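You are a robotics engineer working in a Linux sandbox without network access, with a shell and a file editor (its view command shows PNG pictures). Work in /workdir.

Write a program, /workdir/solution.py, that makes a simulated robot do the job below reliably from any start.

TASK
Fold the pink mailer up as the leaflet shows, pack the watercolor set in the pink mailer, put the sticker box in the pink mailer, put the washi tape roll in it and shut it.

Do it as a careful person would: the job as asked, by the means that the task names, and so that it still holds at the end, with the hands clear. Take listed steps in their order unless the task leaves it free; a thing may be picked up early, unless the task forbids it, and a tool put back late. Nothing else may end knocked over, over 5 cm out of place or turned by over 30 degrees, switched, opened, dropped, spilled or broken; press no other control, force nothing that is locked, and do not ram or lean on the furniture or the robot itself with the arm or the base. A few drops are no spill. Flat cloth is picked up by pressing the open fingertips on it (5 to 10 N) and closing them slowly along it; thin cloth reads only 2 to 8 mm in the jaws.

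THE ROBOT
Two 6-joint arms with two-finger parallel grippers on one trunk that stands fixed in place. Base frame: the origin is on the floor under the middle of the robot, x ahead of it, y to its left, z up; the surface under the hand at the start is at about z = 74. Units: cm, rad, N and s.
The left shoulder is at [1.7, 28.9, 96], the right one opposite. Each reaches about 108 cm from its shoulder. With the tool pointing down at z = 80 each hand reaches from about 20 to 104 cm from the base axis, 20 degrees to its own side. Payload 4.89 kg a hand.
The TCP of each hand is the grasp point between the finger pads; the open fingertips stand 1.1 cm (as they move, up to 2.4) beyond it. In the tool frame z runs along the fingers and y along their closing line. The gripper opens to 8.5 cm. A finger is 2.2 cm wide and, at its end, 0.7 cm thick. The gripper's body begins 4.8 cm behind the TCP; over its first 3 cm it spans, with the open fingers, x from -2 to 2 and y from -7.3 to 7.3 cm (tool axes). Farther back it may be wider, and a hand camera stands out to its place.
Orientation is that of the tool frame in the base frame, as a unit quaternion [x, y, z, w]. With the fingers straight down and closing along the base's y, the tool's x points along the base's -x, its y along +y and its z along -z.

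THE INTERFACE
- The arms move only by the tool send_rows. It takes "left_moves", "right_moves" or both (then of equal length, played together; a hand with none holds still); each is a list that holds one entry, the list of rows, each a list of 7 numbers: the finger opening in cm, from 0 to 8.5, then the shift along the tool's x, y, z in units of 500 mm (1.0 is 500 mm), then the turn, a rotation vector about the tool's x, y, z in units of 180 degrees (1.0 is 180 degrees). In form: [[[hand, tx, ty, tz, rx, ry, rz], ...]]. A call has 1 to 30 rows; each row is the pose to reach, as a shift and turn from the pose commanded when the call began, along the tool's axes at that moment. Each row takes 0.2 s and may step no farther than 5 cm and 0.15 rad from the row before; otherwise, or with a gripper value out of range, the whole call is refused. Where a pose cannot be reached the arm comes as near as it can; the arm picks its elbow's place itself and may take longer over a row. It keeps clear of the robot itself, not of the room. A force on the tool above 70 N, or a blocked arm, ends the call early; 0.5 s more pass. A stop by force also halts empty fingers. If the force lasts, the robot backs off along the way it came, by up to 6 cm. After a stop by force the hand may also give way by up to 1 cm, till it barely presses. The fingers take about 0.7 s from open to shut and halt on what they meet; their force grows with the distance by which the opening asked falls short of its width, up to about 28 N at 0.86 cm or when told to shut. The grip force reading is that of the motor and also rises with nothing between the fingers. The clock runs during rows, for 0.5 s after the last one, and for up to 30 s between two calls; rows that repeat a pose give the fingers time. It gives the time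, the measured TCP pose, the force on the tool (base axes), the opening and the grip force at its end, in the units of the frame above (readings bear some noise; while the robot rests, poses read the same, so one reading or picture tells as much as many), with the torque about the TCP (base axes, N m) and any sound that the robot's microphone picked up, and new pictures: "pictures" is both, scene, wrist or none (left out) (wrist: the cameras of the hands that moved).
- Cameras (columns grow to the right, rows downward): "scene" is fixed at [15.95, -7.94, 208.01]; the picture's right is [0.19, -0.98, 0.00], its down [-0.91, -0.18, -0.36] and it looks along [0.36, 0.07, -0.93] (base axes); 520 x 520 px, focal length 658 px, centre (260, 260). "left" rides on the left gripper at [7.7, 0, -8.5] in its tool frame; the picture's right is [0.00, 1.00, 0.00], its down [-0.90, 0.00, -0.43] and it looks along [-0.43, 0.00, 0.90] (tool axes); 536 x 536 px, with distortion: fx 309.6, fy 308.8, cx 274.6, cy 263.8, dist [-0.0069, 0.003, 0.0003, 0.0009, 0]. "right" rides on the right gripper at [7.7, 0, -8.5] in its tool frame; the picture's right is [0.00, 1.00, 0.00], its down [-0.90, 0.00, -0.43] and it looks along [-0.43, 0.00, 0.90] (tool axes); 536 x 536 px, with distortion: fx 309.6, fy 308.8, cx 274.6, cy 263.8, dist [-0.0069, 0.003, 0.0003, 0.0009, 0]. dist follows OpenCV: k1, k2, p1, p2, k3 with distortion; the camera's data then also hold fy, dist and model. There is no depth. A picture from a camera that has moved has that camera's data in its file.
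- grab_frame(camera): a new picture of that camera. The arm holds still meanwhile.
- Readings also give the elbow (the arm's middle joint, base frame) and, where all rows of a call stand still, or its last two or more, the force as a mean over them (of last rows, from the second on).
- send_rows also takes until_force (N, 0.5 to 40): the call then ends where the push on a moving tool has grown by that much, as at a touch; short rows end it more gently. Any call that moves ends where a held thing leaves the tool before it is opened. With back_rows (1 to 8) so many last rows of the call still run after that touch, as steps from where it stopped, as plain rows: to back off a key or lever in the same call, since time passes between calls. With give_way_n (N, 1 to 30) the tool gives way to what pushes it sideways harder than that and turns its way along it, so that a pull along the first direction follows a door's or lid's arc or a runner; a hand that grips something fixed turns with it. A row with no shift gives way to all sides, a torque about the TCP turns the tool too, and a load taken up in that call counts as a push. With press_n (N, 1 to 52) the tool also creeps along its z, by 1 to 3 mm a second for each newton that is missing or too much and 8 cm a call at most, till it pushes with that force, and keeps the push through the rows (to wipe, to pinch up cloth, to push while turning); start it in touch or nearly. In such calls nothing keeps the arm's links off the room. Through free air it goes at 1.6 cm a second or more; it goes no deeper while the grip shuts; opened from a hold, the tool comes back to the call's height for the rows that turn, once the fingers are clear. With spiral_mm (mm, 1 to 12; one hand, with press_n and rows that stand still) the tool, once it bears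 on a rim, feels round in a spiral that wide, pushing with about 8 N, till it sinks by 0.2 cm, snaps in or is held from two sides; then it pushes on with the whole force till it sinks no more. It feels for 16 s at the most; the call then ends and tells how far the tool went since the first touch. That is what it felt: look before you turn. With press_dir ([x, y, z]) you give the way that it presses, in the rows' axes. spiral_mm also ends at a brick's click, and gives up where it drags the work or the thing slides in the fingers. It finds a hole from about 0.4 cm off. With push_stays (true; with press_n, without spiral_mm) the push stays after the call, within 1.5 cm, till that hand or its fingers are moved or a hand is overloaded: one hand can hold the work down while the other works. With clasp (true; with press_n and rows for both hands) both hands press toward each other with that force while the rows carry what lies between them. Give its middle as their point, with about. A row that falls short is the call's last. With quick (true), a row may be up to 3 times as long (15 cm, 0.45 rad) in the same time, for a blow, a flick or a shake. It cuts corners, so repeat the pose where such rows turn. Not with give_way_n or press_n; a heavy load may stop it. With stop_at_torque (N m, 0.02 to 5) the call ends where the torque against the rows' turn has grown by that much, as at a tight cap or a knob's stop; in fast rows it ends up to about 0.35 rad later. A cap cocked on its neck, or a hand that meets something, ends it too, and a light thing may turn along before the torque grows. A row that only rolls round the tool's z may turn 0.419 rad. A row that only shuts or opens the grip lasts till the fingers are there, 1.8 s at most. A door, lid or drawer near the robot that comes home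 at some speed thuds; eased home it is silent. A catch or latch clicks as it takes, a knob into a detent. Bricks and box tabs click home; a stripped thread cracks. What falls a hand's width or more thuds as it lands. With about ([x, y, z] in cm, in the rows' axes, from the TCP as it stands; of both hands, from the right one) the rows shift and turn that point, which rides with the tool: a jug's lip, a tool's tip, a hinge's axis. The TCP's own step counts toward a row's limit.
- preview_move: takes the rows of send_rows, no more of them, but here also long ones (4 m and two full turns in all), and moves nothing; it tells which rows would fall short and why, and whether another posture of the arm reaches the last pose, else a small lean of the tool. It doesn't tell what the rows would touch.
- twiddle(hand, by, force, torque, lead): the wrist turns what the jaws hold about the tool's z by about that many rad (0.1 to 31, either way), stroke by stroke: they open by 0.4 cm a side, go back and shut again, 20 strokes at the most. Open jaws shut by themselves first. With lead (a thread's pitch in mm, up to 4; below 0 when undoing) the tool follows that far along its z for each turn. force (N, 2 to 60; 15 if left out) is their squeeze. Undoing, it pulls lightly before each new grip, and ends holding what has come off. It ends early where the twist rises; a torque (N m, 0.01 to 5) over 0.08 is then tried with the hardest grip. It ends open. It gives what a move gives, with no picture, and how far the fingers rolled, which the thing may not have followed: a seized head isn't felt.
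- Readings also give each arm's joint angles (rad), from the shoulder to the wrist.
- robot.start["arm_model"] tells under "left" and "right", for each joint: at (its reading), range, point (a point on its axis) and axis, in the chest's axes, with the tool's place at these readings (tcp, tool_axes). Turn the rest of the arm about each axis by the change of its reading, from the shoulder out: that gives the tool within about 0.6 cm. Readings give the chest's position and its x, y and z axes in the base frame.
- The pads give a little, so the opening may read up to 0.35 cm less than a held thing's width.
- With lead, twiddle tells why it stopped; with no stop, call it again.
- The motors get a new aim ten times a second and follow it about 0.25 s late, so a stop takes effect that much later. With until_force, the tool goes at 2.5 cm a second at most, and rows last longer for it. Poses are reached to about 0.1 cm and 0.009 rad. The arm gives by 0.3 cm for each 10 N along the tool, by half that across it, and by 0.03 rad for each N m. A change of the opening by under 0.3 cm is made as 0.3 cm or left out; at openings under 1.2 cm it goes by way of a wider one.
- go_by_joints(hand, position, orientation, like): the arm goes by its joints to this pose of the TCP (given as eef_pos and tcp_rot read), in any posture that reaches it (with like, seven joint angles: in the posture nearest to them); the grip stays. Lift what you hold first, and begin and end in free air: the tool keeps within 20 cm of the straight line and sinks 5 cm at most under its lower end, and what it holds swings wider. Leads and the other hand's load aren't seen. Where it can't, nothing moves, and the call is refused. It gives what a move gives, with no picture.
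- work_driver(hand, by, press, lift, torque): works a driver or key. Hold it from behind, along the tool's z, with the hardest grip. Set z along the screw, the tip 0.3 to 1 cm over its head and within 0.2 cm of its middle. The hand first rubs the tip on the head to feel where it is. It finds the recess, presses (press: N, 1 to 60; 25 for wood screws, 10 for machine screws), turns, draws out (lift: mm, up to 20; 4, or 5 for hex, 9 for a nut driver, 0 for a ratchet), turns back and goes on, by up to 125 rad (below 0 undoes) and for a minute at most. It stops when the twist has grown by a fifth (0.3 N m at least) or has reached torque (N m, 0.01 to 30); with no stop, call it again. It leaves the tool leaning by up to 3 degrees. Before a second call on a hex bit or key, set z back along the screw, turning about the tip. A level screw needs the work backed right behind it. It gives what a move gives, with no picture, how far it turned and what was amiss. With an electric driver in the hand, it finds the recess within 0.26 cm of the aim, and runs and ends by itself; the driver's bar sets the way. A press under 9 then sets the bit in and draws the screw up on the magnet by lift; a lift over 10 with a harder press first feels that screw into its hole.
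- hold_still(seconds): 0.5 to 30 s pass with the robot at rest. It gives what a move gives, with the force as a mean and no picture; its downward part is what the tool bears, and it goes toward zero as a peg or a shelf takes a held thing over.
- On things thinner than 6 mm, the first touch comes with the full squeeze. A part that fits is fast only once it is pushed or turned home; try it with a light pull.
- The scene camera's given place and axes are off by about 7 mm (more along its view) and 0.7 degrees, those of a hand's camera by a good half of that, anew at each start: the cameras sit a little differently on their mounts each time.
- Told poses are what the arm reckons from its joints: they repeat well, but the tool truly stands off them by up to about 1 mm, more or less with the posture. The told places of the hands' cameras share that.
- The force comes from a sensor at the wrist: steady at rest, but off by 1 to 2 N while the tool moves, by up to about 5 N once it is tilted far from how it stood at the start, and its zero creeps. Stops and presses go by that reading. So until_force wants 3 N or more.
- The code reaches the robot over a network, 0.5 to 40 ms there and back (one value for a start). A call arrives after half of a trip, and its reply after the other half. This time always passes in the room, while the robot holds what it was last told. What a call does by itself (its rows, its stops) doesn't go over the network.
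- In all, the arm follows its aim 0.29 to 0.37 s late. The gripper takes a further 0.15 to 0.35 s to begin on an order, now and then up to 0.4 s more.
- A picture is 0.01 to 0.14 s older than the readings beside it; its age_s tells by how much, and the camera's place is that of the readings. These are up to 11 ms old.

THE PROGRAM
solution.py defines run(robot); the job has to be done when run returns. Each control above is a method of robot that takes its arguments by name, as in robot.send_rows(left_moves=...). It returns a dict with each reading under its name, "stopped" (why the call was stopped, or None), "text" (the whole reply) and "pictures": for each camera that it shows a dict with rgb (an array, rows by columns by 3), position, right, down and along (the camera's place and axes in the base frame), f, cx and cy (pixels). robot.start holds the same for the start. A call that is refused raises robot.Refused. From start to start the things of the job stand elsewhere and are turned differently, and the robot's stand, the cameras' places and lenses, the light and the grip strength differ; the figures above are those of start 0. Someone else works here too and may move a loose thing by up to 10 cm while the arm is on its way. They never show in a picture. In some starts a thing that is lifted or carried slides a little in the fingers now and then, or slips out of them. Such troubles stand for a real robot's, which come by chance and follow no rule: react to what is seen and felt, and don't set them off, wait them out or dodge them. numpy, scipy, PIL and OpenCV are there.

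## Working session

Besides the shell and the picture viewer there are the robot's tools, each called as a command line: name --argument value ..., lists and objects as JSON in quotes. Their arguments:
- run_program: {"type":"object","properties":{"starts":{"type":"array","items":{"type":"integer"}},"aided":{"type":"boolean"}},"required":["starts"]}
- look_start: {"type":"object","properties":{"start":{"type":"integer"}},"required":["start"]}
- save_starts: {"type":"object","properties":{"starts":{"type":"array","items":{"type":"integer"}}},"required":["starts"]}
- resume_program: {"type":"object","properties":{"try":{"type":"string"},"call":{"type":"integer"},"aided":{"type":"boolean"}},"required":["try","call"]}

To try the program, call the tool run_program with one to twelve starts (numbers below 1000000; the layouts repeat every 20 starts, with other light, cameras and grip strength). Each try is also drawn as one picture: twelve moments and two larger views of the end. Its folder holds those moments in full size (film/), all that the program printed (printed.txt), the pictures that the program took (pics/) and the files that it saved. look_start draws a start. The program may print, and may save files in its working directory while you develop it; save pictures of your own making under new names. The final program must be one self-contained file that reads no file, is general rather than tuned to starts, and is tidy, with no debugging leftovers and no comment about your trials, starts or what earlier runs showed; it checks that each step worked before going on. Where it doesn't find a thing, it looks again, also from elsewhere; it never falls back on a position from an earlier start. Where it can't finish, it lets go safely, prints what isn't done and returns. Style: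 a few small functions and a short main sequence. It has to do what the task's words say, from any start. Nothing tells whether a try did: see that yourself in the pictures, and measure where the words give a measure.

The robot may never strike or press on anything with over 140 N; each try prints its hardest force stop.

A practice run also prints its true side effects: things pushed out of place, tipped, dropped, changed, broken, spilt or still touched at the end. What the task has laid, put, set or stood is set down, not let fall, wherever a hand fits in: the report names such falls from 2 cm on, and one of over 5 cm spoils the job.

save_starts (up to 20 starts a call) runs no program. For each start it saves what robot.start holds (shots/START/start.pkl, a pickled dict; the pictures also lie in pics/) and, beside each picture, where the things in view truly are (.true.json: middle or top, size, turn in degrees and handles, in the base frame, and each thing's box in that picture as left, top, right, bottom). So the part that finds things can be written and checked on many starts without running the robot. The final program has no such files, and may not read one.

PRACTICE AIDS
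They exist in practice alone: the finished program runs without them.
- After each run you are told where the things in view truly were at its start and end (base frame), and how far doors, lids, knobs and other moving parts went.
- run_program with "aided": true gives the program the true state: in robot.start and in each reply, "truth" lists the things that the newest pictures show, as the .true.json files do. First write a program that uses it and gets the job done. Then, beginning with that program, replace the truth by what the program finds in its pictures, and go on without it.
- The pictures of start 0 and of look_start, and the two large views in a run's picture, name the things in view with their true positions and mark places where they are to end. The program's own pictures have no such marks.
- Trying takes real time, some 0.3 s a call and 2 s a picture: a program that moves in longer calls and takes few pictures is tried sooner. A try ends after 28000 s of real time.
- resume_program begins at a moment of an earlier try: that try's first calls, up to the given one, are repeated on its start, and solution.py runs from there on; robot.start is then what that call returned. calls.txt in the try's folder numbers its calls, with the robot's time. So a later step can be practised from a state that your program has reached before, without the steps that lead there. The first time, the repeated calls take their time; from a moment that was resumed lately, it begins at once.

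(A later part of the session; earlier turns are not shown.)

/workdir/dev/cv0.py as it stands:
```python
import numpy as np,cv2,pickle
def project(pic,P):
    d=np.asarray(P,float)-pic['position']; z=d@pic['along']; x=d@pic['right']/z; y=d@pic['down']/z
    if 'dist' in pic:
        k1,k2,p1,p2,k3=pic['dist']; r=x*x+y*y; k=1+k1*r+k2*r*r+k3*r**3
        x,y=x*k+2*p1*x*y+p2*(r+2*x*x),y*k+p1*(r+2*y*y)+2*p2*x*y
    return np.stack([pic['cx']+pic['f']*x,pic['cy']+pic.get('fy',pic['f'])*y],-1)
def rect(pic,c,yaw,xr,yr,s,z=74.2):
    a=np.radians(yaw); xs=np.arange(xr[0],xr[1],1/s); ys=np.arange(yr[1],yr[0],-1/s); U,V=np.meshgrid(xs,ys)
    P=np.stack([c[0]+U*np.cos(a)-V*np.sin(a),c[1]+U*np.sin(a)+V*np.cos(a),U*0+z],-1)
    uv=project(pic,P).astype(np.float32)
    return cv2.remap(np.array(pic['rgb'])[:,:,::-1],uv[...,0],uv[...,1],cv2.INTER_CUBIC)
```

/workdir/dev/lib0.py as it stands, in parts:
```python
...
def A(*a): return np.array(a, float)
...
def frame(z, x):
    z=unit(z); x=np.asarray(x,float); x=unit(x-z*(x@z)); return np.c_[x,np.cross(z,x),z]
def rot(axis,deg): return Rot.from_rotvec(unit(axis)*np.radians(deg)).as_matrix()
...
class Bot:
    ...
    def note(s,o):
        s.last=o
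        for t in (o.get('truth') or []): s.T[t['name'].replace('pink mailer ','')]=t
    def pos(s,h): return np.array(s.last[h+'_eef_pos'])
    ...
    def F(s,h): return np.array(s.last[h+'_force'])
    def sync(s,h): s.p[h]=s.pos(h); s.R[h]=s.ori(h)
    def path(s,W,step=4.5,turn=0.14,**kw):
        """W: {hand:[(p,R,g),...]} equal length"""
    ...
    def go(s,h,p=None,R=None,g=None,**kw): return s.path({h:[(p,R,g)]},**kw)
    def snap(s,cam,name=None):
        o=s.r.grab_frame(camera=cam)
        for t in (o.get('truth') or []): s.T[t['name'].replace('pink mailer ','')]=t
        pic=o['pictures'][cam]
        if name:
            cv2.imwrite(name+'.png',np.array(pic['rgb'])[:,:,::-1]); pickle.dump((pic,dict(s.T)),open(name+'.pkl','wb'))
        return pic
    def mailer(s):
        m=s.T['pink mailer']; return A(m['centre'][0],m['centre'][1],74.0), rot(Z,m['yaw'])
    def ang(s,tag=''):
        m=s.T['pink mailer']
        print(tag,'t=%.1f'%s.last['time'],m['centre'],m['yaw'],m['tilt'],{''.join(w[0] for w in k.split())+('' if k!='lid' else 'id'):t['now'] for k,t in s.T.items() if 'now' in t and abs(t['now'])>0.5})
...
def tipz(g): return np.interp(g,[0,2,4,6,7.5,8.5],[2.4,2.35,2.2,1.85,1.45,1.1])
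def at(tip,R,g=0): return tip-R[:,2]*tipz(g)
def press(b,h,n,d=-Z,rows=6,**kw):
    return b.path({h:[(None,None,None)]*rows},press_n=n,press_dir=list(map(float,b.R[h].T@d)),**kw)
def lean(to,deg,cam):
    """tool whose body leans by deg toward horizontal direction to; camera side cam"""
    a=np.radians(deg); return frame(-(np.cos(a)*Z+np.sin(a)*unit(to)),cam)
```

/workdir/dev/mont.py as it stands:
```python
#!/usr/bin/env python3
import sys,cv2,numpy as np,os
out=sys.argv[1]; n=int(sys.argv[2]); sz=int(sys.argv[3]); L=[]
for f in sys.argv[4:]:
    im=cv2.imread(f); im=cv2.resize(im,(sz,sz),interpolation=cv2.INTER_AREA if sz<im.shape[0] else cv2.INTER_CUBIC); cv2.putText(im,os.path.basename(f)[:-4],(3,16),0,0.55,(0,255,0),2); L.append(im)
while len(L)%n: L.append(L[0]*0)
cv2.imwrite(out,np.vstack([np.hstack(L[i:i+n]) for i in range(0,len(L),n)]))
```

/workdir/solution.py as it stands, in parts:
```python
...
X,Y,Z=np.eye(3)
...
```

run_program --starts '[4]' --aided true

```text
start 4: the program ran to its end; ended at 78 s after 68 calls; force stops 0; side effects: fm box is still touched; picture: runs/014_start4/film.png
truly, at the start (base frame, cm): pink mailer middle [57.0, -1.8, 74.1], turned -63.0 degrees; watercolor set middle [68.1, 25.9, 74.8], turned -90.0 degrees; pink mailer inside top [57.3, -1.6, 74.3], turned -63.0 degrees; sticker box middle [48.5, -35.1, 74.8], turned 113.0 degrees; washi tape roll middle [47.4, -25.3, 74.8], turned 26.0 degrees; yellow painting t-shirt middle [64.7, -58.0, 76.2], its own corners (two of the hem, then the upper outer ends) [[59.6, -60.3, 74.3], [65.1, -57.4, 74.2], [67.9, -64.2, 74.1], [60.3, -46.5, 74.1]], the middle of its top edge [69.2, -54.5, 74.2], 22% lying open; pink mailer left back ear middle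 [59.8, 12.0, 74.1], turned to 0.0 degrees (shut 90.0, open 0.0); pink mailer left wall top middle [49.9, 12.2, 74.1], turned to 0.0 degrees (shut 90.0, open 0.0); pink mailer left outer wall middle [51.5, 9.0, 74.1], turned to -0.0 degrees (shut 90.0, open 0.0); pink mailer left inner wall middle [48.3, 15.4, 74.1], turned to 0.0 degrees (shut 90.0, open 0.0); pink mailer left lid wing middle [68.1, 15.2, 74.1], turned to 0.0 degrees (shut 90.0, open 0.0); pink mailer back wall middle [64.9, 2.3, 74.1], turned to -0.0 degrees (shut 90.0, open 0.0); pink mailer lid middle [72.7, 6.2, 74.1], turned to -0.0 degrees (shut 90.0, open 0.0); pink mailer left front ear middle [44.2, 4.1, 74.1], turned to -0.0 degrees (shut 90.0, open 0.0); pink mailer right inner wall middle [65.7, -18.9, 74.1], turned to 0.0 degrees (shut 90.0, open 0.0); pink mailer tuck flap middle [80.2, 10.0, 74.1], turned to -0.0 degrees (shut 90.0, open 0.0)
truly, at the end (base frame, cm): pink mailer middle [57.1, -1.7, 74.1], turned -63.0 degrees; watercolor set middle [68.1, 25.9, 74.8], turned -90.0 degrees; pink mailer inside top [57.5, -1.5, 74.3], turned -63.0 degrees; sticker box middle [48.5, -35.1, 74.8], turned 113.0 degrees; pink mailer front wall middle [49.2, -5.8, 74.1], turned to 0.0 degrees (shut 90.0, open 0.0); pink mailer right front ear middle [54.4, -15.5, 74.2], turned to 0.0 degrees (shut 90.0, open 0.0); pink mailer back wall middle [65.1, 2.4, 74.2], turned to 0.0 degrees (shut 90.0, open 0.0); pink mailer right outer wall middle [62.7, -12.5, 74.2], turned to 0.0 degrees (shut 90.0, open 0.0); pink mailer left outer wall middle [51.6, 9.1, 74.2], turned to 0.5 degrees (shut 90.0, open 0.0); pink mailer left front ear middle [44.3, 4.1, 74.2], turned to 0.0 degrees (shut 90.0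, open 0.0); pink mailer right back ear middle [70.0, -7.5, 74.2], turned to 0.0 degrees (shut 90.0, open 0.0); pink mailer left back ear middle [59.9, 12.1, 74.2], turned to 0.0 degrees (shut 90.0, open 0.0); pink mailer right wall top middle [64.3, -15.7, 74.2], turned to -0.0 degrees (shut 90.0, open 0.0); pink mailer left wall top middle [50.0, 12.2, 74.2], turned to -0.0 degrees (shut 90.0, open 0.0); pink mailer lid middle [72.8, 6.3, 74.2], turned to -0.0 degrees (shut 90.0, open 0.0); pink mailer right inner wall middle [65.9, -18.8, 74.2], turned to -0.0 degrees (shut 90.0, open 0.0)
truly, parts that move: pink mailer left back ear turns from 90 (shut) to 0 (open) degrees: 0 at the start, 0 to 0 on the way, 0 at the end; pink mailer left wall top turns from 90 (shut) to 0 (open) degrees: 0 at the start, 0 to 0 on the way, -0 at the end; pink mailer left outer wall turns from 90 (shut) to 0 (open) degrees: -0 at the start, -0 to 0.5 on the way, 0.5 at the end; pink mailer left inner wall turns from 90 (shut) to 0 (open) degrees: 0 at the start, 0 to 0 on the way, 0 at the end; pink mailer left lid wing turns from 90 (shut) to 0 (open) degrees: 0 at the start, 0 to 0 on the way, 0 at the end; pink mailer back wall turns from 90 (shut) to 0 (open) degrees: -0 at the start, -0 to -0 on the way, 0 at the end; pink mailer lid turns from 90 (shut) to 0 (open) degrees: -0 at the start, -0 to -0 on the way, -0 at the end; pink mailer left front ear turns from 90 (shut) to 0 (open) degrees: -0 at the start, -0 to -0 on the way, 0 at the end
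side 0
    [-11.99   0.  ] [-7.95  2.21] 0.0 0
    [-12.01   0.13] [-6.81 -0.02] 1.1 0
    [-11.97   0.31] [-7.21 -0.41] 2.7 0
    [-11.97   0.61] [-7.08 -1.11] 5.3 0
    [-11.62   1.12] [0.01 0.01] 0.3 0
  rel t=21.9 [57.1, -1.7, 74.1] -63.0 0 {}
side 6
    [-11.68   0.09] [-1.4   1.63] -0.0 0
    [-11.72   0.12] [-0.24 -0.39] 0.0 0
    [-11.64   0.34] [-0.27 -0.59] 0.0 0
    [-11.63   0.71] [ 0.14 -0.87] 0.0 0
    [-11.59   1.07] [ 0.43 -0.79] 0.0 0
  rel t=35.9 [57.1, -1.7, 74.1] -63.0 0 {}
back 0
    [-11.79   0.2 ] [-2.84  4.76] -0.0 0
    [-11.77   0.22] [-1.59  2.38] -0.0 0
    [-11.67   0.38] [ 0.04 -1.01] 0.0 0
    [-11.67   0.67] [ 0.13 -1.05] 0.0 0
    [-11.56   1.06] [ 0.3  -1.04] 0.0 0
  rel t=51.0 [57.1, -1.7, 74.1] -63.0 0 {}
pad 4
    [-11.98  -0.06] [-8.22  0.5 ] 0.0 0
    [-11.96   0.04] [-9.93 -0.61] 1.0 0
    [-11.96   0.31] [-7.4  -1.09] 3.2 0
    [-11.93   0.54] [-8.8 -1.1] 5.3 0
    [-11.89   0.94] [-8.43 -1.35] 8.9 0
  rel t=64.5 [57.1, -1.7, 74.1] -63.0 0 {}
pad 12
    [-11.69   0.19] [-2.7   3.72] -0.0 0
    [-11.65   0.23] [0.73 1.12] 0.0 0
    [-11.66   0.38] [-0.06 -0.64] 0.0 0
    [-11.62   0.66] [ 0.23 -0.57] 0.0 0
    [-11.61   1.1 ] [-0.15 -0.85] 0.0 0
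  rel t=77.8 [57.1, -1.7, 74.1] -63.0 0 {}
```

```bash
cd /workdir/dev; cat > e2.py <<'EOF'
def run(robot):
    b=Bot(robot); c,M=b.mailer()
    W=lambda x,y,z: c+M@A(x,y,z)
    RL=M@lean(A(0,1,0),50,Z)
    al=3.5;R=M@lean(-Y,al,X); g=6; off=M@rot(X,al)@A(0,3,0)+Z*0.7*np.sin(np.radians(al))
    b.path({'left':[(at(W(0,-1,12),RL,8.5),RL,8.5)],'right':[(at(W(3,-20,12),R),R,g)]})
    b.path({'left':[(at(W(0,-1,2.0),RL,8.5),RL,8.5)],'right':[(at(W(2.5,-13.5,3),R,g)+off,R,g)]})
    o=press(b,'left',40,push_stays=True)
    r=6.45; d=0.6
    b.go('right',at(W(2.5,-12.8,0.0),R,g)+off); f0=b.F('right')
    b.go('right',at(W(2.5,-12.1+d,0.0),R,g)+off,step=0.3); print('edge',M.T@(b.pos('right')-off+R[:,2]*tipz(g)-c),M.T@b.F('right'))
    p=b.p['right']
    for a in (4,8,12,16,20,25,30):
        b.go('right',p+M@A(0,r*(1-np.cos(np.radians(a))),r*np.sin(np.radians(a))),step=0.3,pictures='wrist'); b.ang(f'   {M.T@(b.pos("right")-p)} F{M.T@b.F("right")}')
    b.go('right',b.p['right']+M@A(0,-2,0),pictures='wrist'); b.ang('rel')
    if b.T['front wall']['now']<5: return
    c,M=b.mailer()
    R=M@frame(-Z,-Y); off=M@A(0,-1.1,0)
    b.go('right',at(W(2.5,-15,6),R)+off);b.go('right',None,R,0)
    for a in (45,60,75,90,105,120,135):
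        a0=np.radians(b.T['front wall']['now'])
        z=3.5 if a<125 else 3.0
        if a<90:
            b.go('right',at(W(2.5,-13,max(0.1,r*np.sin(a0)-0.8)),R)+off)
            b.path({'right':[(at(W(2.5,-5.65-r*np.cos(t)-0.1,max(0.1,r*np.sin(t)-0.8)),R)+off,None,None) for t in np.linspace(a0,np.radians(a),8)]},pictures='wrist')
        else: 
            b.go('right',at(W(2.5,-13,z),R)+off)
            y=-5.65-z/np.tan(np.radians(a))-0.15/np.sin(np.radians(a))
            b.go('right',at(W(2.5,y,z),R)+off,step=1,pictures='wrist')
        b.note(robot.hold_still(seconds=0.5)); s=f'a{a} F{M.T@np.array(b.last["right_mean force"])} held {b.T["front wall"]["now"]}'
        b.go('right',b.p['right']-M@Y*6,step=1,pictures='wrist')
        b.ang(s)
    for t in (5,20,30):
        b.note(robot.hold_still(seconds=t)); b.snap('right'); b.ang('later')
EOF
./mk lib0.py e2.py
```

```text
(no output)
```

run_program --starts '[4]' --aided true

```text
start 4: the program ran to its end; ended at 125 s after 49 calls; force stops 0; side effects: fm box is still touched; picture: runs/015_start4/film.png
truly, at the start (base frame, cm): pink mailer middle [57.0, -1.8, 74.1], turned -63.0 degrees; watercolor set middle [68.1, 25.9, 74.8], turned -90.0 degrees; pink mailer inside top [57.3, -1.6, 74.3], turned -63.0 degrees; sticker box middle [48.5, -35.1, 74.8], turned 113.0 degrees; washi tape roll middle [47.4, -25.3, 74.8], turned 26.0 degrees; yellow painting t-shirt middle [64.7, -58.0, 76.2], its own corners (two of the hem, then the upper outer ends) [[59.6, -60.3, 74.3], [65.1, -57.4, 74.2], [67.9, -64.2, 74.1], [60.3, -46.5, 74.1]], the middle of its top edge [69.2, -54.5, 74.2], 22% lying open; pink mailer left back ear middle [59.8, 12.0, 74.1], turned to 0.0 degrees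 (shut 90.0, open 0.0); pink mailer left wall top middle [49.9, 12.2, 74.1], turned to 0.0 degrees (shut 90.0, open 0.0); pink mailer left outer wall middle [51.5, 9.0, 74.1], turned to -0.0 degrees (shut 90.0, open 0.0); pink mailer left inner wall middle [48.3, 15.4, 74.1], turned to 0.0 degrees (shut 90.0, open 0.0); pink mailer left lid wing middle [68.1, 15.2, 74.1], turned to 0.0 degrees (shut 90.0, open 0.0); pink mailer back wall middle [64.9, 2.3, 74.1], turned to -0.0 degrees (shut 90.0, open 0.0); pink mailer lid middle [72.7, 6.2, 74.1], turned to -0.0 degrees (shut 90.0, open 0.0); pink mailer left front ear middle [44.2, 4.1, 74.1], turned to -0.0 degrees (shut 90.0, open 0.0); pink mailer right inner wall middle [65.7, -18.9, 74.1], turned to 0.0 degrees (shut 90.0, open 0.0); pink mailer tuck flap middle [80.2, 10.0, 74.1], turned to -0.0 degrees (shut 90.0, open 0.0)
truly, at the end (base frame, cm): pink mailer middle [57.2, -1.7, 74.1], turned -63.0 degrees; watercolor set middle [68.1, 25.9, 74.8], turned -90.0 degrees; pink mailer inside top [57.6, -1.5, 74.3], turned -63.0 degrees; sticker box middle [48.5, -35.1, 74.8], turned 113.0 degrees; washi tape roll middle [47.4, -25.3, 74.8], turned 26.0 degrees; pink mailer front wall middle [51.3, -4.7, 77.2], turned to 71.3 degrees (shut 90.0, open 0.0); pink mailer back wall middle [65.1, 2.4, 74.1], turned to 0.0 degrees (shut 90.0, open 0.0); pink mailer right front ear middle [56.3, -14.5, 77.1], turned to -0.8 degrees (shut 90.0, open 0.0); pink mailer right outer wall middle [62.7, -12.4, 74.2], turned to 0.0 degrees (shut 90.0, open 0.0); pink mailer left outer wall middle [51.7, 9.1, 74.2], turned to 0.0 degrees (shut 90.0, open 0.0); pink mailer left front ear middle [46.2, 5.1, 77.1], turned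 to -0.8 degrees (shut 90.0, open 0.0); pink mailer right back ear middle [70.0, -7.5, 74.2], turned to 0.0 degrees (shut 90.0, open 0.0); pink mailer left back ear middle [60.0, 12.1, 74.2], turned to 0.0 degrees (shut 90.0, open 0.0); pink mailer right wall top middle [64.4, -15.6, 74.2], turned to -0.0 degrees (shut 90.0, open 0.0); pink mailer left wall top middle [50.0, 12.3, 74.2], turned to -0.0 degrees (shut 90.0, open 0.0); pink mailer lid middle [72.9, 6.4, 74.1], turned to -0.0 degrees (shut 90.0, open 0.0)
truly, parts that move: pink mailer left back ear turns from 90 (shut) to 0 (open) degrees: 0 at the start, 0 to 0 on the way, 0 at the end; pink mailer left wall top turns from 90 (shut) to 0 (open) degrees: 0 at the start, 0 to 0 on the way, -0 at the end; pink mailer left outer wall turns from 90 (shut) to 0 (open) degrees: -0 at the start, -0 to -0 on the way, 0 at the end; pink mailer left inner wall turns from 90 (shut) to 0 (open) degrees: 0 at the start, 0 to 0 on the way, 0 at the end; pink mailer left lid wing turns from 90 (shut) to 0 (open) degrees: 0 at the start, 0 to 0 on the way, 0 at the end; pink mailer back wall turns from 90 (shut) to 0 (open) degrees: -0 at the start, -0 to -0 on the way, 0 at the end; pink mailer lid turns from 90 (shut) to 0 (open) degrees: -0 at the start, -0 to -0 on the way, -0 at the end; pink mailer left front ear turns from 90 (shut) to 0 (open) degrees: -0 at the start, -0.8 to -0 on the way, -0.8 at the end
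edge [  2.46 -11.82  -0.01] [ 1.23 -9.04  2.  ]
   [-0.04 -0.31  0.33] F[ 0.96 -8.46 -0.2 ] t=10.4 [57.2, -1.7, 74.1] -63.0 0 {'fw': 2.8}
   [-0.03 -0.27  0.82] F[ 1.55 -7.53 -1.2 ] t=11.4 [57.2, -1.7, 74.1] -63.0 0 {'fw': 7.4}
   [-0.03 -0.18  1.2 ] F[ 0.88 -8.41 -1.4 ] t=12.5 [57.2, -1.7, 74.1] -63.0 0 {'fw': 10.9}
   [-0.04 -0.1   1.67] F[ 0.48 -6.98 -2.  ] t=13.5 [57.2, -1.7, 74.1] -63.0 0 {'fw': 14.8}
   [-0.04  0.07  2.16] F[ 0.79 -7.92 -0.7 ] t=14.6 [57.2, -1.7, 74.1] -63.0 0 {'fw': 19.5}
   [-0.04  0.29  2.69] F[ 1.15 -7.43 -1.  ] t=15.6 [57.2, -1.7, 74.1] -63.0 0 {'fw': 24.5}
   [-0.04  0.59  3.2 ] F[ 1.33 -7.97  0.9 ] t=16.7 [57.2, -1.7, 74.1] -63.0 0 {'fw': 29.4}
rel t=17.5 [57.2, -1.7, 74.1] -63.0 0 {'fw': 8.5}
a45 F[ 1.07 -9.67  3.66] held 40.7 t=29.6 [57.2, -1.7, 74.1] -63.0 0 {'fw': 17.0}
a60 F[ 0.84 -4.85  2.53] held 59.0 t=35.7 [57.2, -1.7, 74.1] -63.0 0 {'fw': 27.9}
a75 F[-0.84 -3.46  1.54] held 74.9 t=43.4 [57.2, -1.7, 74.1] -63.0 0 {'fw': 37.3}
a90 F[-0.57 -3.28  1.32] held 89.9 t=49.5 [57.2, -1.7, 74.1] -63.0 0 {'fw': 45.7}
a105 F[ 0.55 -5.33  0.24] held 104.0 t=55.7 [57.2, -1.7, 74.1] -63.0 0 {'fw': 53.3}
a120 F[ 0.01 -4.73  0.38] held 120.4 t=62.1 [57.2, -1.7, 74.1] -63.0 0 {'fw': 62.6}
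a135 F[ -1.36 -11.85   0.57] held 134.7 t=68.7 [57.2, -1.7, 74.1] -63.0 0 {'lfe': -0.8, 'fw': 71.4, 'rfe': -0.8}
later t=74.2 [57.2, -1.7, 74.1] -63.0 0 {'lfe': -0.8, 'fw': 71.4, 'rfe': -0.8}
later t=94.8 [57.2, -1.7, 74.1] -63.0 0 {'lfe': -0.8, 'fw': 71.4, 'rfe': -0.8}
later t=125.4 [57.2, -1.7, 74.1] -63.0 0 {'lfe': -0.8, 'fw': 71.3, 'rfe': -0.8}
```

```bash
cd /workdir
cd dev; python3 -c "
from cv0 import *
L=[]
for s in range(20):
    d=pickle.load(open(f'../shots/{s}/start.pkl','rb'))
    im=rect(d['pictures']['scene'],(0,0),-90,(-65,65),(25,125),2.4,74)
    for x in range(40,125,20): v=int((125-x)*2.4); cv2.line(im,(0,v),(10,v),(0,255,0),1); cv2.putText(im,str(x),(10,v+4),0,0.35,(0,255,0),1)
    cv2.line(im,(156,0),(156,240),(0,255,0),1); cv2.putText(im,str(s),(280,20),0,0.6,(0,255,0),2)
    L.append(im)
cv2.imwrite('../v/a.png',np.vstack([np.hstack(L[i:i+5]) for i in range(0,20,5)]))
"; python3 -c "import mujoco" ; python3 -c "import matplotlib"; pip list 2>/dev/null | head -30
```

```text
Traceback (most recent call last):
  File "<string>", line 1, in <module>
    import matplotlib
ModuleNotFoundError: No module named 'matplotlib'
```

View /workdir/v/a.png

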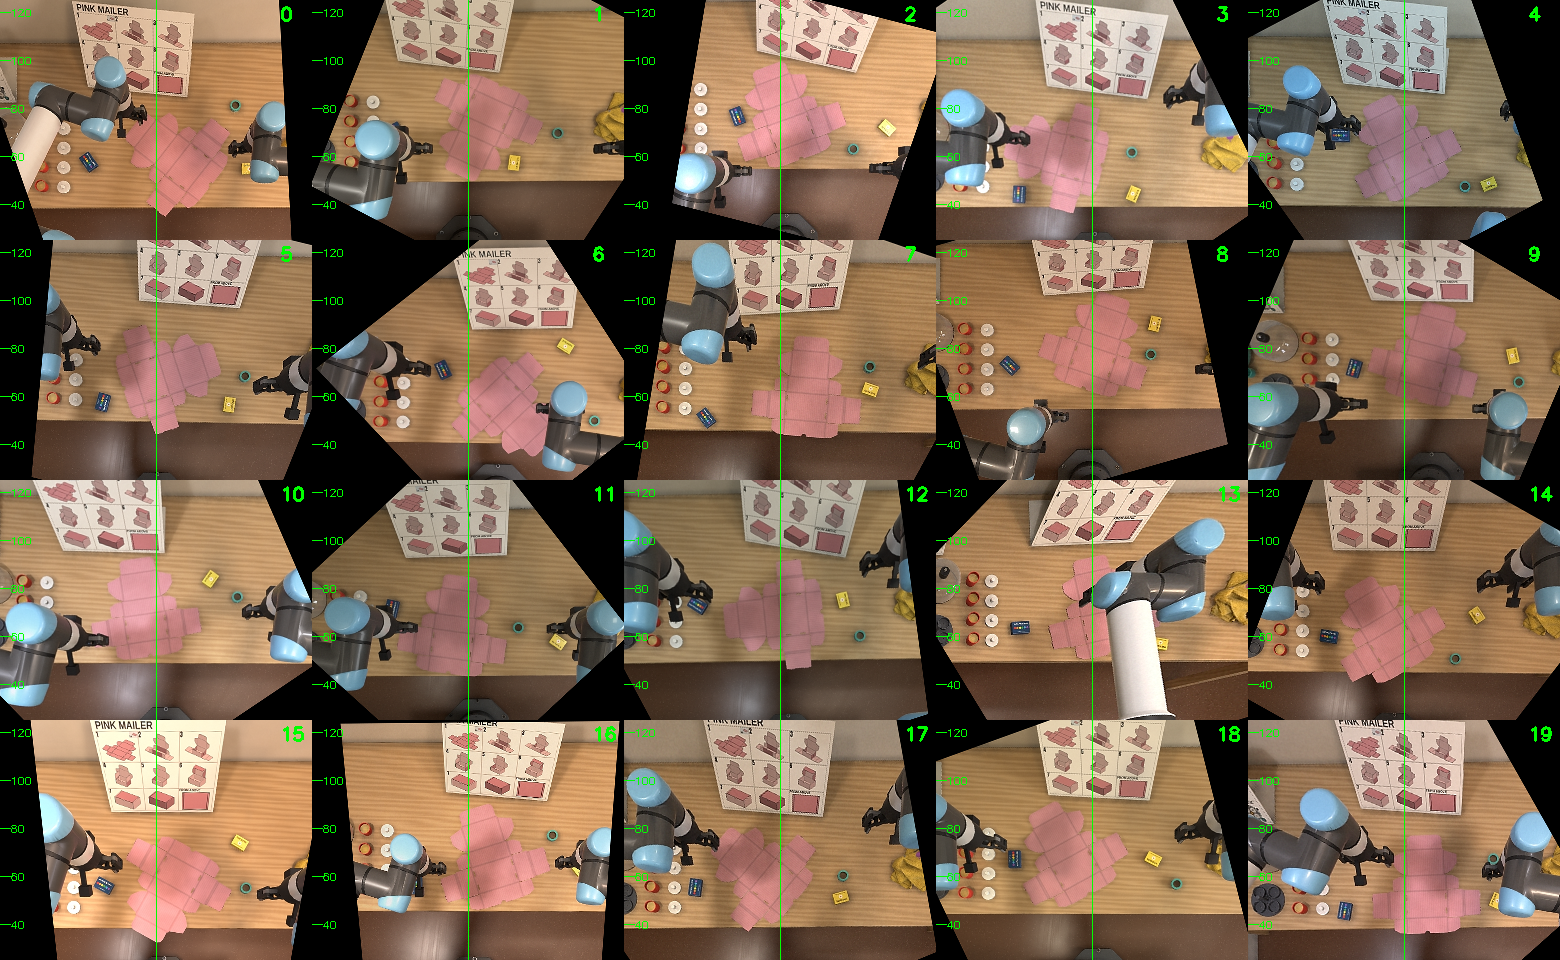

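```bash
cd /workdir/dev; tail -9 ../runs/015_start4/calls.txt; cat > e3.py <<'EOF'
def run(robot):
    b=Bot(robot); b.snap('scene'); b.snap('right'); c,M=b.mailer(); b.g={'left':8.5,'right':0}
    W=lambda x,y,z: c+M@A(x,y,z)
    RL=b.R['left']
    b.go('left',b.p['left']+Z*2); b.sync('left'); b.go('left',at(W(0,4,1.5),RL,8.5)); press(b,'left',25,push_stays=True)
    R=M@lean(-Y,10,X)
    b.go('right',at(W(2.5,-12,4),R),R)
    def arc(a0,a1,r=4.5): 
        return [(at(W(2.5,-5.65-r*np.cos(t)-0.8*np.sin(t),0.2+r*np.sin(t)-0.3*np.cos(t)),R),None,None) for t in np.radians(np.linspace(a0,a1,14))]
    for a,dw in ((150,0),(165,0),(175,0),(175,0),(175,20),(182,0)):
        b.path({'right':arc(60,a)},pictures='wrist'); f=M.T@b.F('right'); h=b.T['front wall']['now']
        if dw: b.note(robot.hold_still(seconds=dw))
        b.path({'right':arc(a,60)},pictures='wrist'); b.ang(f'a{a} dw{dw} held {h} F{f}')
    b.go('right',at(W(2.5,-10,9),R)); b.go('right',at(W(2.5,-3,9),R)); b.go('right',at(W(2.5,-3,4),R))
    for y,z in ((-7,4),(-8.5,3.2),(-9.5,2),(-10,0.8)):
        b.go('right',at(W(2.5,y,z),R),step=0.7,pictures='wrist');  f=M.T@b.F('right'); h=b.T['front wall']['now']
        b.go('right',at(W(2.5,-3,4),R),step=0.7,pictures='wrist'); b.ang(f'back held {h} F{f}')
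EOF
./mk lib0.py e3.py
```

```text
41 65.8 s send_rows
42 66.8 s hold_still
43 68.7 s send_rows
44 74.2 s hold_still
45 74.2 s grab_frame
46 94.8 s hold_still
47 94.8 s grab_frame
48 125.4 s hold_still
49 125.4 s grab_frame
```

resume_program --try "015_start4" --call 43 --aided true

```text
start 4: the program ran to its end; ended at 160 s after 30 calls; force stops 0; side effects: fm box is still touched; picture: runs/016_start4/film.png
truly, at the start (base frame, cm): pink mailer middle [57.0, -1.8, 74.1], turned -63.0 degrees; watercolor set middle [68.1, 25.9, 74.8], turned -90.0 degrees; pink mailer inside top [57.3, -1.6, 74.3], turned -63.0 degrees; sticker box middle [48.5, -35.1, 74.8], turned 113.0 degrees; washi tape roll middle [47.4, -25.3, 74.8], turned 26.0 degrees; yellow painting t-shirt middle [64.7, -58.0, 76.2], its own corners (two of the hem, then the upper outer ends) [[59.6, -60.3, 74.3], [65.1, -57.4, 74.2], [67.9, -64.2, 74.1], [60.3, -46.5, 74.1]], the middle of its top edge [69.2, -54.5, 74.2], 22% lying open; pink mailer left back ear middle [59.8, 12.0, 74.1], turned to 0.0 degrees (shut 90.0, open 0.0); pink mailer left wall top middle [49.9, 12.2, 74.1], turned to 0.0 degrees (shut 90.0, open 0.0); pink mailer left outer wall middle [51.5, 9.0, 74.1], turned to -0.0 degrees (shut 90.0, open 0.0); pink mailer left inner wall middle [48.3, 15.4, 74.1], turned to 0.0 degrees (shut 90.0, open 0.0); pink mailer left lid wing middle [68.1, 15.2, 74.1], turned to 0.0 degrees (shut 90.0, open 0.0); pink mailer back wall middle [64.9, 2.3, 74.1], turned to -0.0 degrees (shut 90.0, open 0.0); pink mailer lid middle [72.7, 6.2, 74.1], turned to -0.0 degrees (shut 90.0, open 0.0); pink mailer left front ear middle [44.2, 4.1, 74.1], turned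 to -0.0 degrees (shut 90.0, open 0.0); pink mailer right inner wall middle [65.7, -18.9, 74.1], turned to 0.0 degrees (shut 90.0, open 0.0); pink mailer tuck flap middle [80.2, 10.0, 74.1], turned to -0.0 degrees (shut 90.0, open 0.0)
truly, at the end (base frame, cm): pink mailer middle [57.3, -1.7, 74.1], turned -62.0 degrees; watercolor set middle [68.1, 25.9, 74.8], turned -90.0 degrees; pink mailer inside top [57.6, -1.5, 74.3], turned -62.0 degrees; sticker box middle [48.5, -35.1, 74.8], turned 113.0 degrees; washi tape roll middle [47.4, -25.3, 74.8], turned 26.0 degrees; pink mailer back wall middle [65.2, 2.4, 74.1], turned to 0.0 degrees (shut 90.0, open 0.0); pink mailer front wall middle [49.9, -5.6, 76.0], turned to 35.5 degrees (shut 90.0, open 0.0); pink mailer right front ear middle [55.1, -15.3, 75.8], turned to -3.4 degrees (shut 90.0, open 0.0); pink mailer right back ear middle [70.1, -7.4, 74.2], turned to 0.1 degrees (shut 90.0, open 0.0); pink mailer left back ear middle [59.9, 12.1, 74.2], turned to 0.1 degrees (shut 90.0, open 0.0); pink mailer right outer wall middle [62.9, -12.4, 74.2], turned to 0.7 degrees (shut 90.0, open 0.0); pink mailer lid middle [72.9, 6.5, 74.2], turned to 0.0 degrees (shut 90.0, open 0.0); pink mailer left outer wall middle [51.6, 9.0, 74.2], turned to 0.7 degrees (shut 90.0, open 0.0); pink mailer left front ear middle [44.8, 4.2, 75.8], turned to -3.4 degrees (shut 90.0, open 0.0); pink mailer right wall top middle [64.6, -15.6, 74.2], turned to -0.0 degrees (shut 90.0, open 0.0); pink mailer right lid wing middle [77.6, -2.4, 74.2], turned to 0.0 degrees (shut 90.0, open 0.0)
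truly, parts that move: pink mailer left back ear turns from 90 (shut) to 0 (open) degrees: 0 at the start, 0 to 0.1 on the way, 0.1 at the end; pink mailer left wall top turns from 90 (shut) to 0 (open) degrees: 0 at the start, 0 to 0 on the way, -0 at the end; pink mailer left outer wall turns from 90 (shut) to 0 (open) degrees: -0 at the start, -0 to 1.4 on the way, 0.7 at the end; pink mailer left inner wall turns from 90 (shut) to 0 (open) degrees: 0 at the start, 0 to 0 on the way, 0 at the end; pink mailer left lid wing turns from 90 (shut) to 0 (open) degrees: 0 at the start, 0 to 0 on the way, 0 at the end; pink mailer back wall turns from 90 (shut) to 0 (open) degrees: -0 at the start, -0 to 7.3 on the way, 0 at the end; pink mailer lid turns from 90 (shut) to 0 (open) degrees: -0 at the start, -0.1 to -0 on the way, 0 at the end; pink mailer left front ear turns from 90 (shut) to 0 (open) degrees: -0 at the start, -78.9 to -0 on the way, -3.4 at the end
SHORT left 1.3184839779079578 time: 69.6
left_eef_pos: [56.89, -1.89, 76.42]
left_tcp_rot: [-0.213, 0.881, -0.097, -0.411]
left_force: [2.4, 1.5, 1.3]
left_moment: [-0.02, 0.18, 0.02]
left_grip_width: 8.52
left_grasp_force: 0.0
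left_joint angles: [0.309, 0.962, 0.0, 1.201, 1.459, 1.005, 0.571]
left_elbow: [39.0, 30.79, 120.32]
r
a150 dw0 held 141.8 F[ 1.85 -9.14  7.9 ] t=82.4 [57.3, -1.7, 74.1] -63.0 0 {'fw': 76.6, 'rfe': -2.4, 'lfe': -2.4}
a165 dw0 held 148.8 F[  2.12 -14.77  21.1 ] t=89.3 [57.5, -1.6, 74.1] -62.0 0 {'fw': 81.9, 'rfe': -19.1, 'low': 0.6, 'lfe': -19.1}
a175 dw0 held 160.7 F[ -1.01 -15.2   20.3 ] t=96.2 [57.6, -1.6, 74.1] -62.0 0 {'fw': 87.2, 'rfe': -36.3, 'low': 0.6, 'lfe': -36.3}
a175 dw0 held 160.9 F[  1.77 -14.15  18.7 ] t=103.1 [57.6, -1.6, 74.1] -62.0 0 {'fw': 90.3, 'rfe': -38.6, 'lfe': -38.6}
a175 dw20 held 161.1 F[  1.4  -16.42  20.4 ] t=130.5 [57.6, -1.5, 74.1] -62.0 0 {'fw': 96.6, 'rfe': -45.2, 'lfe': -45.2}
a182 dw0 held 161.8 F[ -0.73 -19.49  30.8 ] t=137.4 [57.6, -1.5, 74.1] -62.0 0 {'fw': 96.7, 'rfe': -45.2, 'lfe': -45.2}
back held 50.5 F[-1.42 12.62 15.1 ] t=144.2 [57.2, -1.7, 74.1] -62.0 0 {'fw': 79.5, 'rfe': -32.5, 'row': 0.7, 'low': 0.7, 'lfe': -32.5}
back held 38.8 F[-0.57  1.97  0.9 ] t=148.8 [57.2, -1.7, 74.1] -62.0 0 {'fw': 70.7, 'rfe': -15.8, 'row': 0.7, 'low': 0.7, 'lfe': -15.8}
back held 20.5 F[-0.39  1.21  1.8 ] t=154.0 [57.3, -1.7, 74.1] -62.0 0 {'fw': 52.1, 'rfe': -6.5, 'row': 0.7, 'low': 0.7, 'lfe': -6.5}
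back held 4.7 F[-0.35  0.85  1.3 ] t=159.7 [57.3, -1.7, 74.1] -62.0 0 {'fw': 35.5, 'rfe': -3.4, 'row': 0.7, 'low': 0.7, 'lfe': -3.4}
```

```bash
cd /workdir
cd dev; python3 -c "
from cv0 import *
out=[]
for n in ('g1','g2','g3'):
    pic,T=pickle.load(open('../runs/002_start4/%s.pkl'%n,'rb'))
    s=18; xs=np.arange(-12,12,1/s); zs=np.arange(34,-4,-1/s); U,V=np.meshgrid(xs,zs)
    P=np.stack([55-U,U*0-15,100+V],-1); uv=project(pic,P).astype(np.float32)
    im=cv2.remap(np.array(pic['rgb'])[:,:,::-1],uv[...,0],uv[...,1],cv2.INTER_CUBIC); im=(255*(im/255.)**0.6).astype(np.uint8)
    for x in range(-12,12,2):
        u=int((x+12)*s); cv2.line(im,(u,0),(u,2000),(0,200,0),1); cv2.putText(im,str(x),(u+2,12),0,0.4,(0,0,255),1)
    for y in range(-4,34,2):
        v=int((34-y)*s); cv2.line(im,(0,v),(2000,v),(0,200,0),1); cv2.putText(im,str(y),(2,v-2),0,0.4,(0,0,255),1)
    out.append(im)
cv2.imwrite('../v/a.png',np.hstack(out))
"
```

```text
(no output)
```

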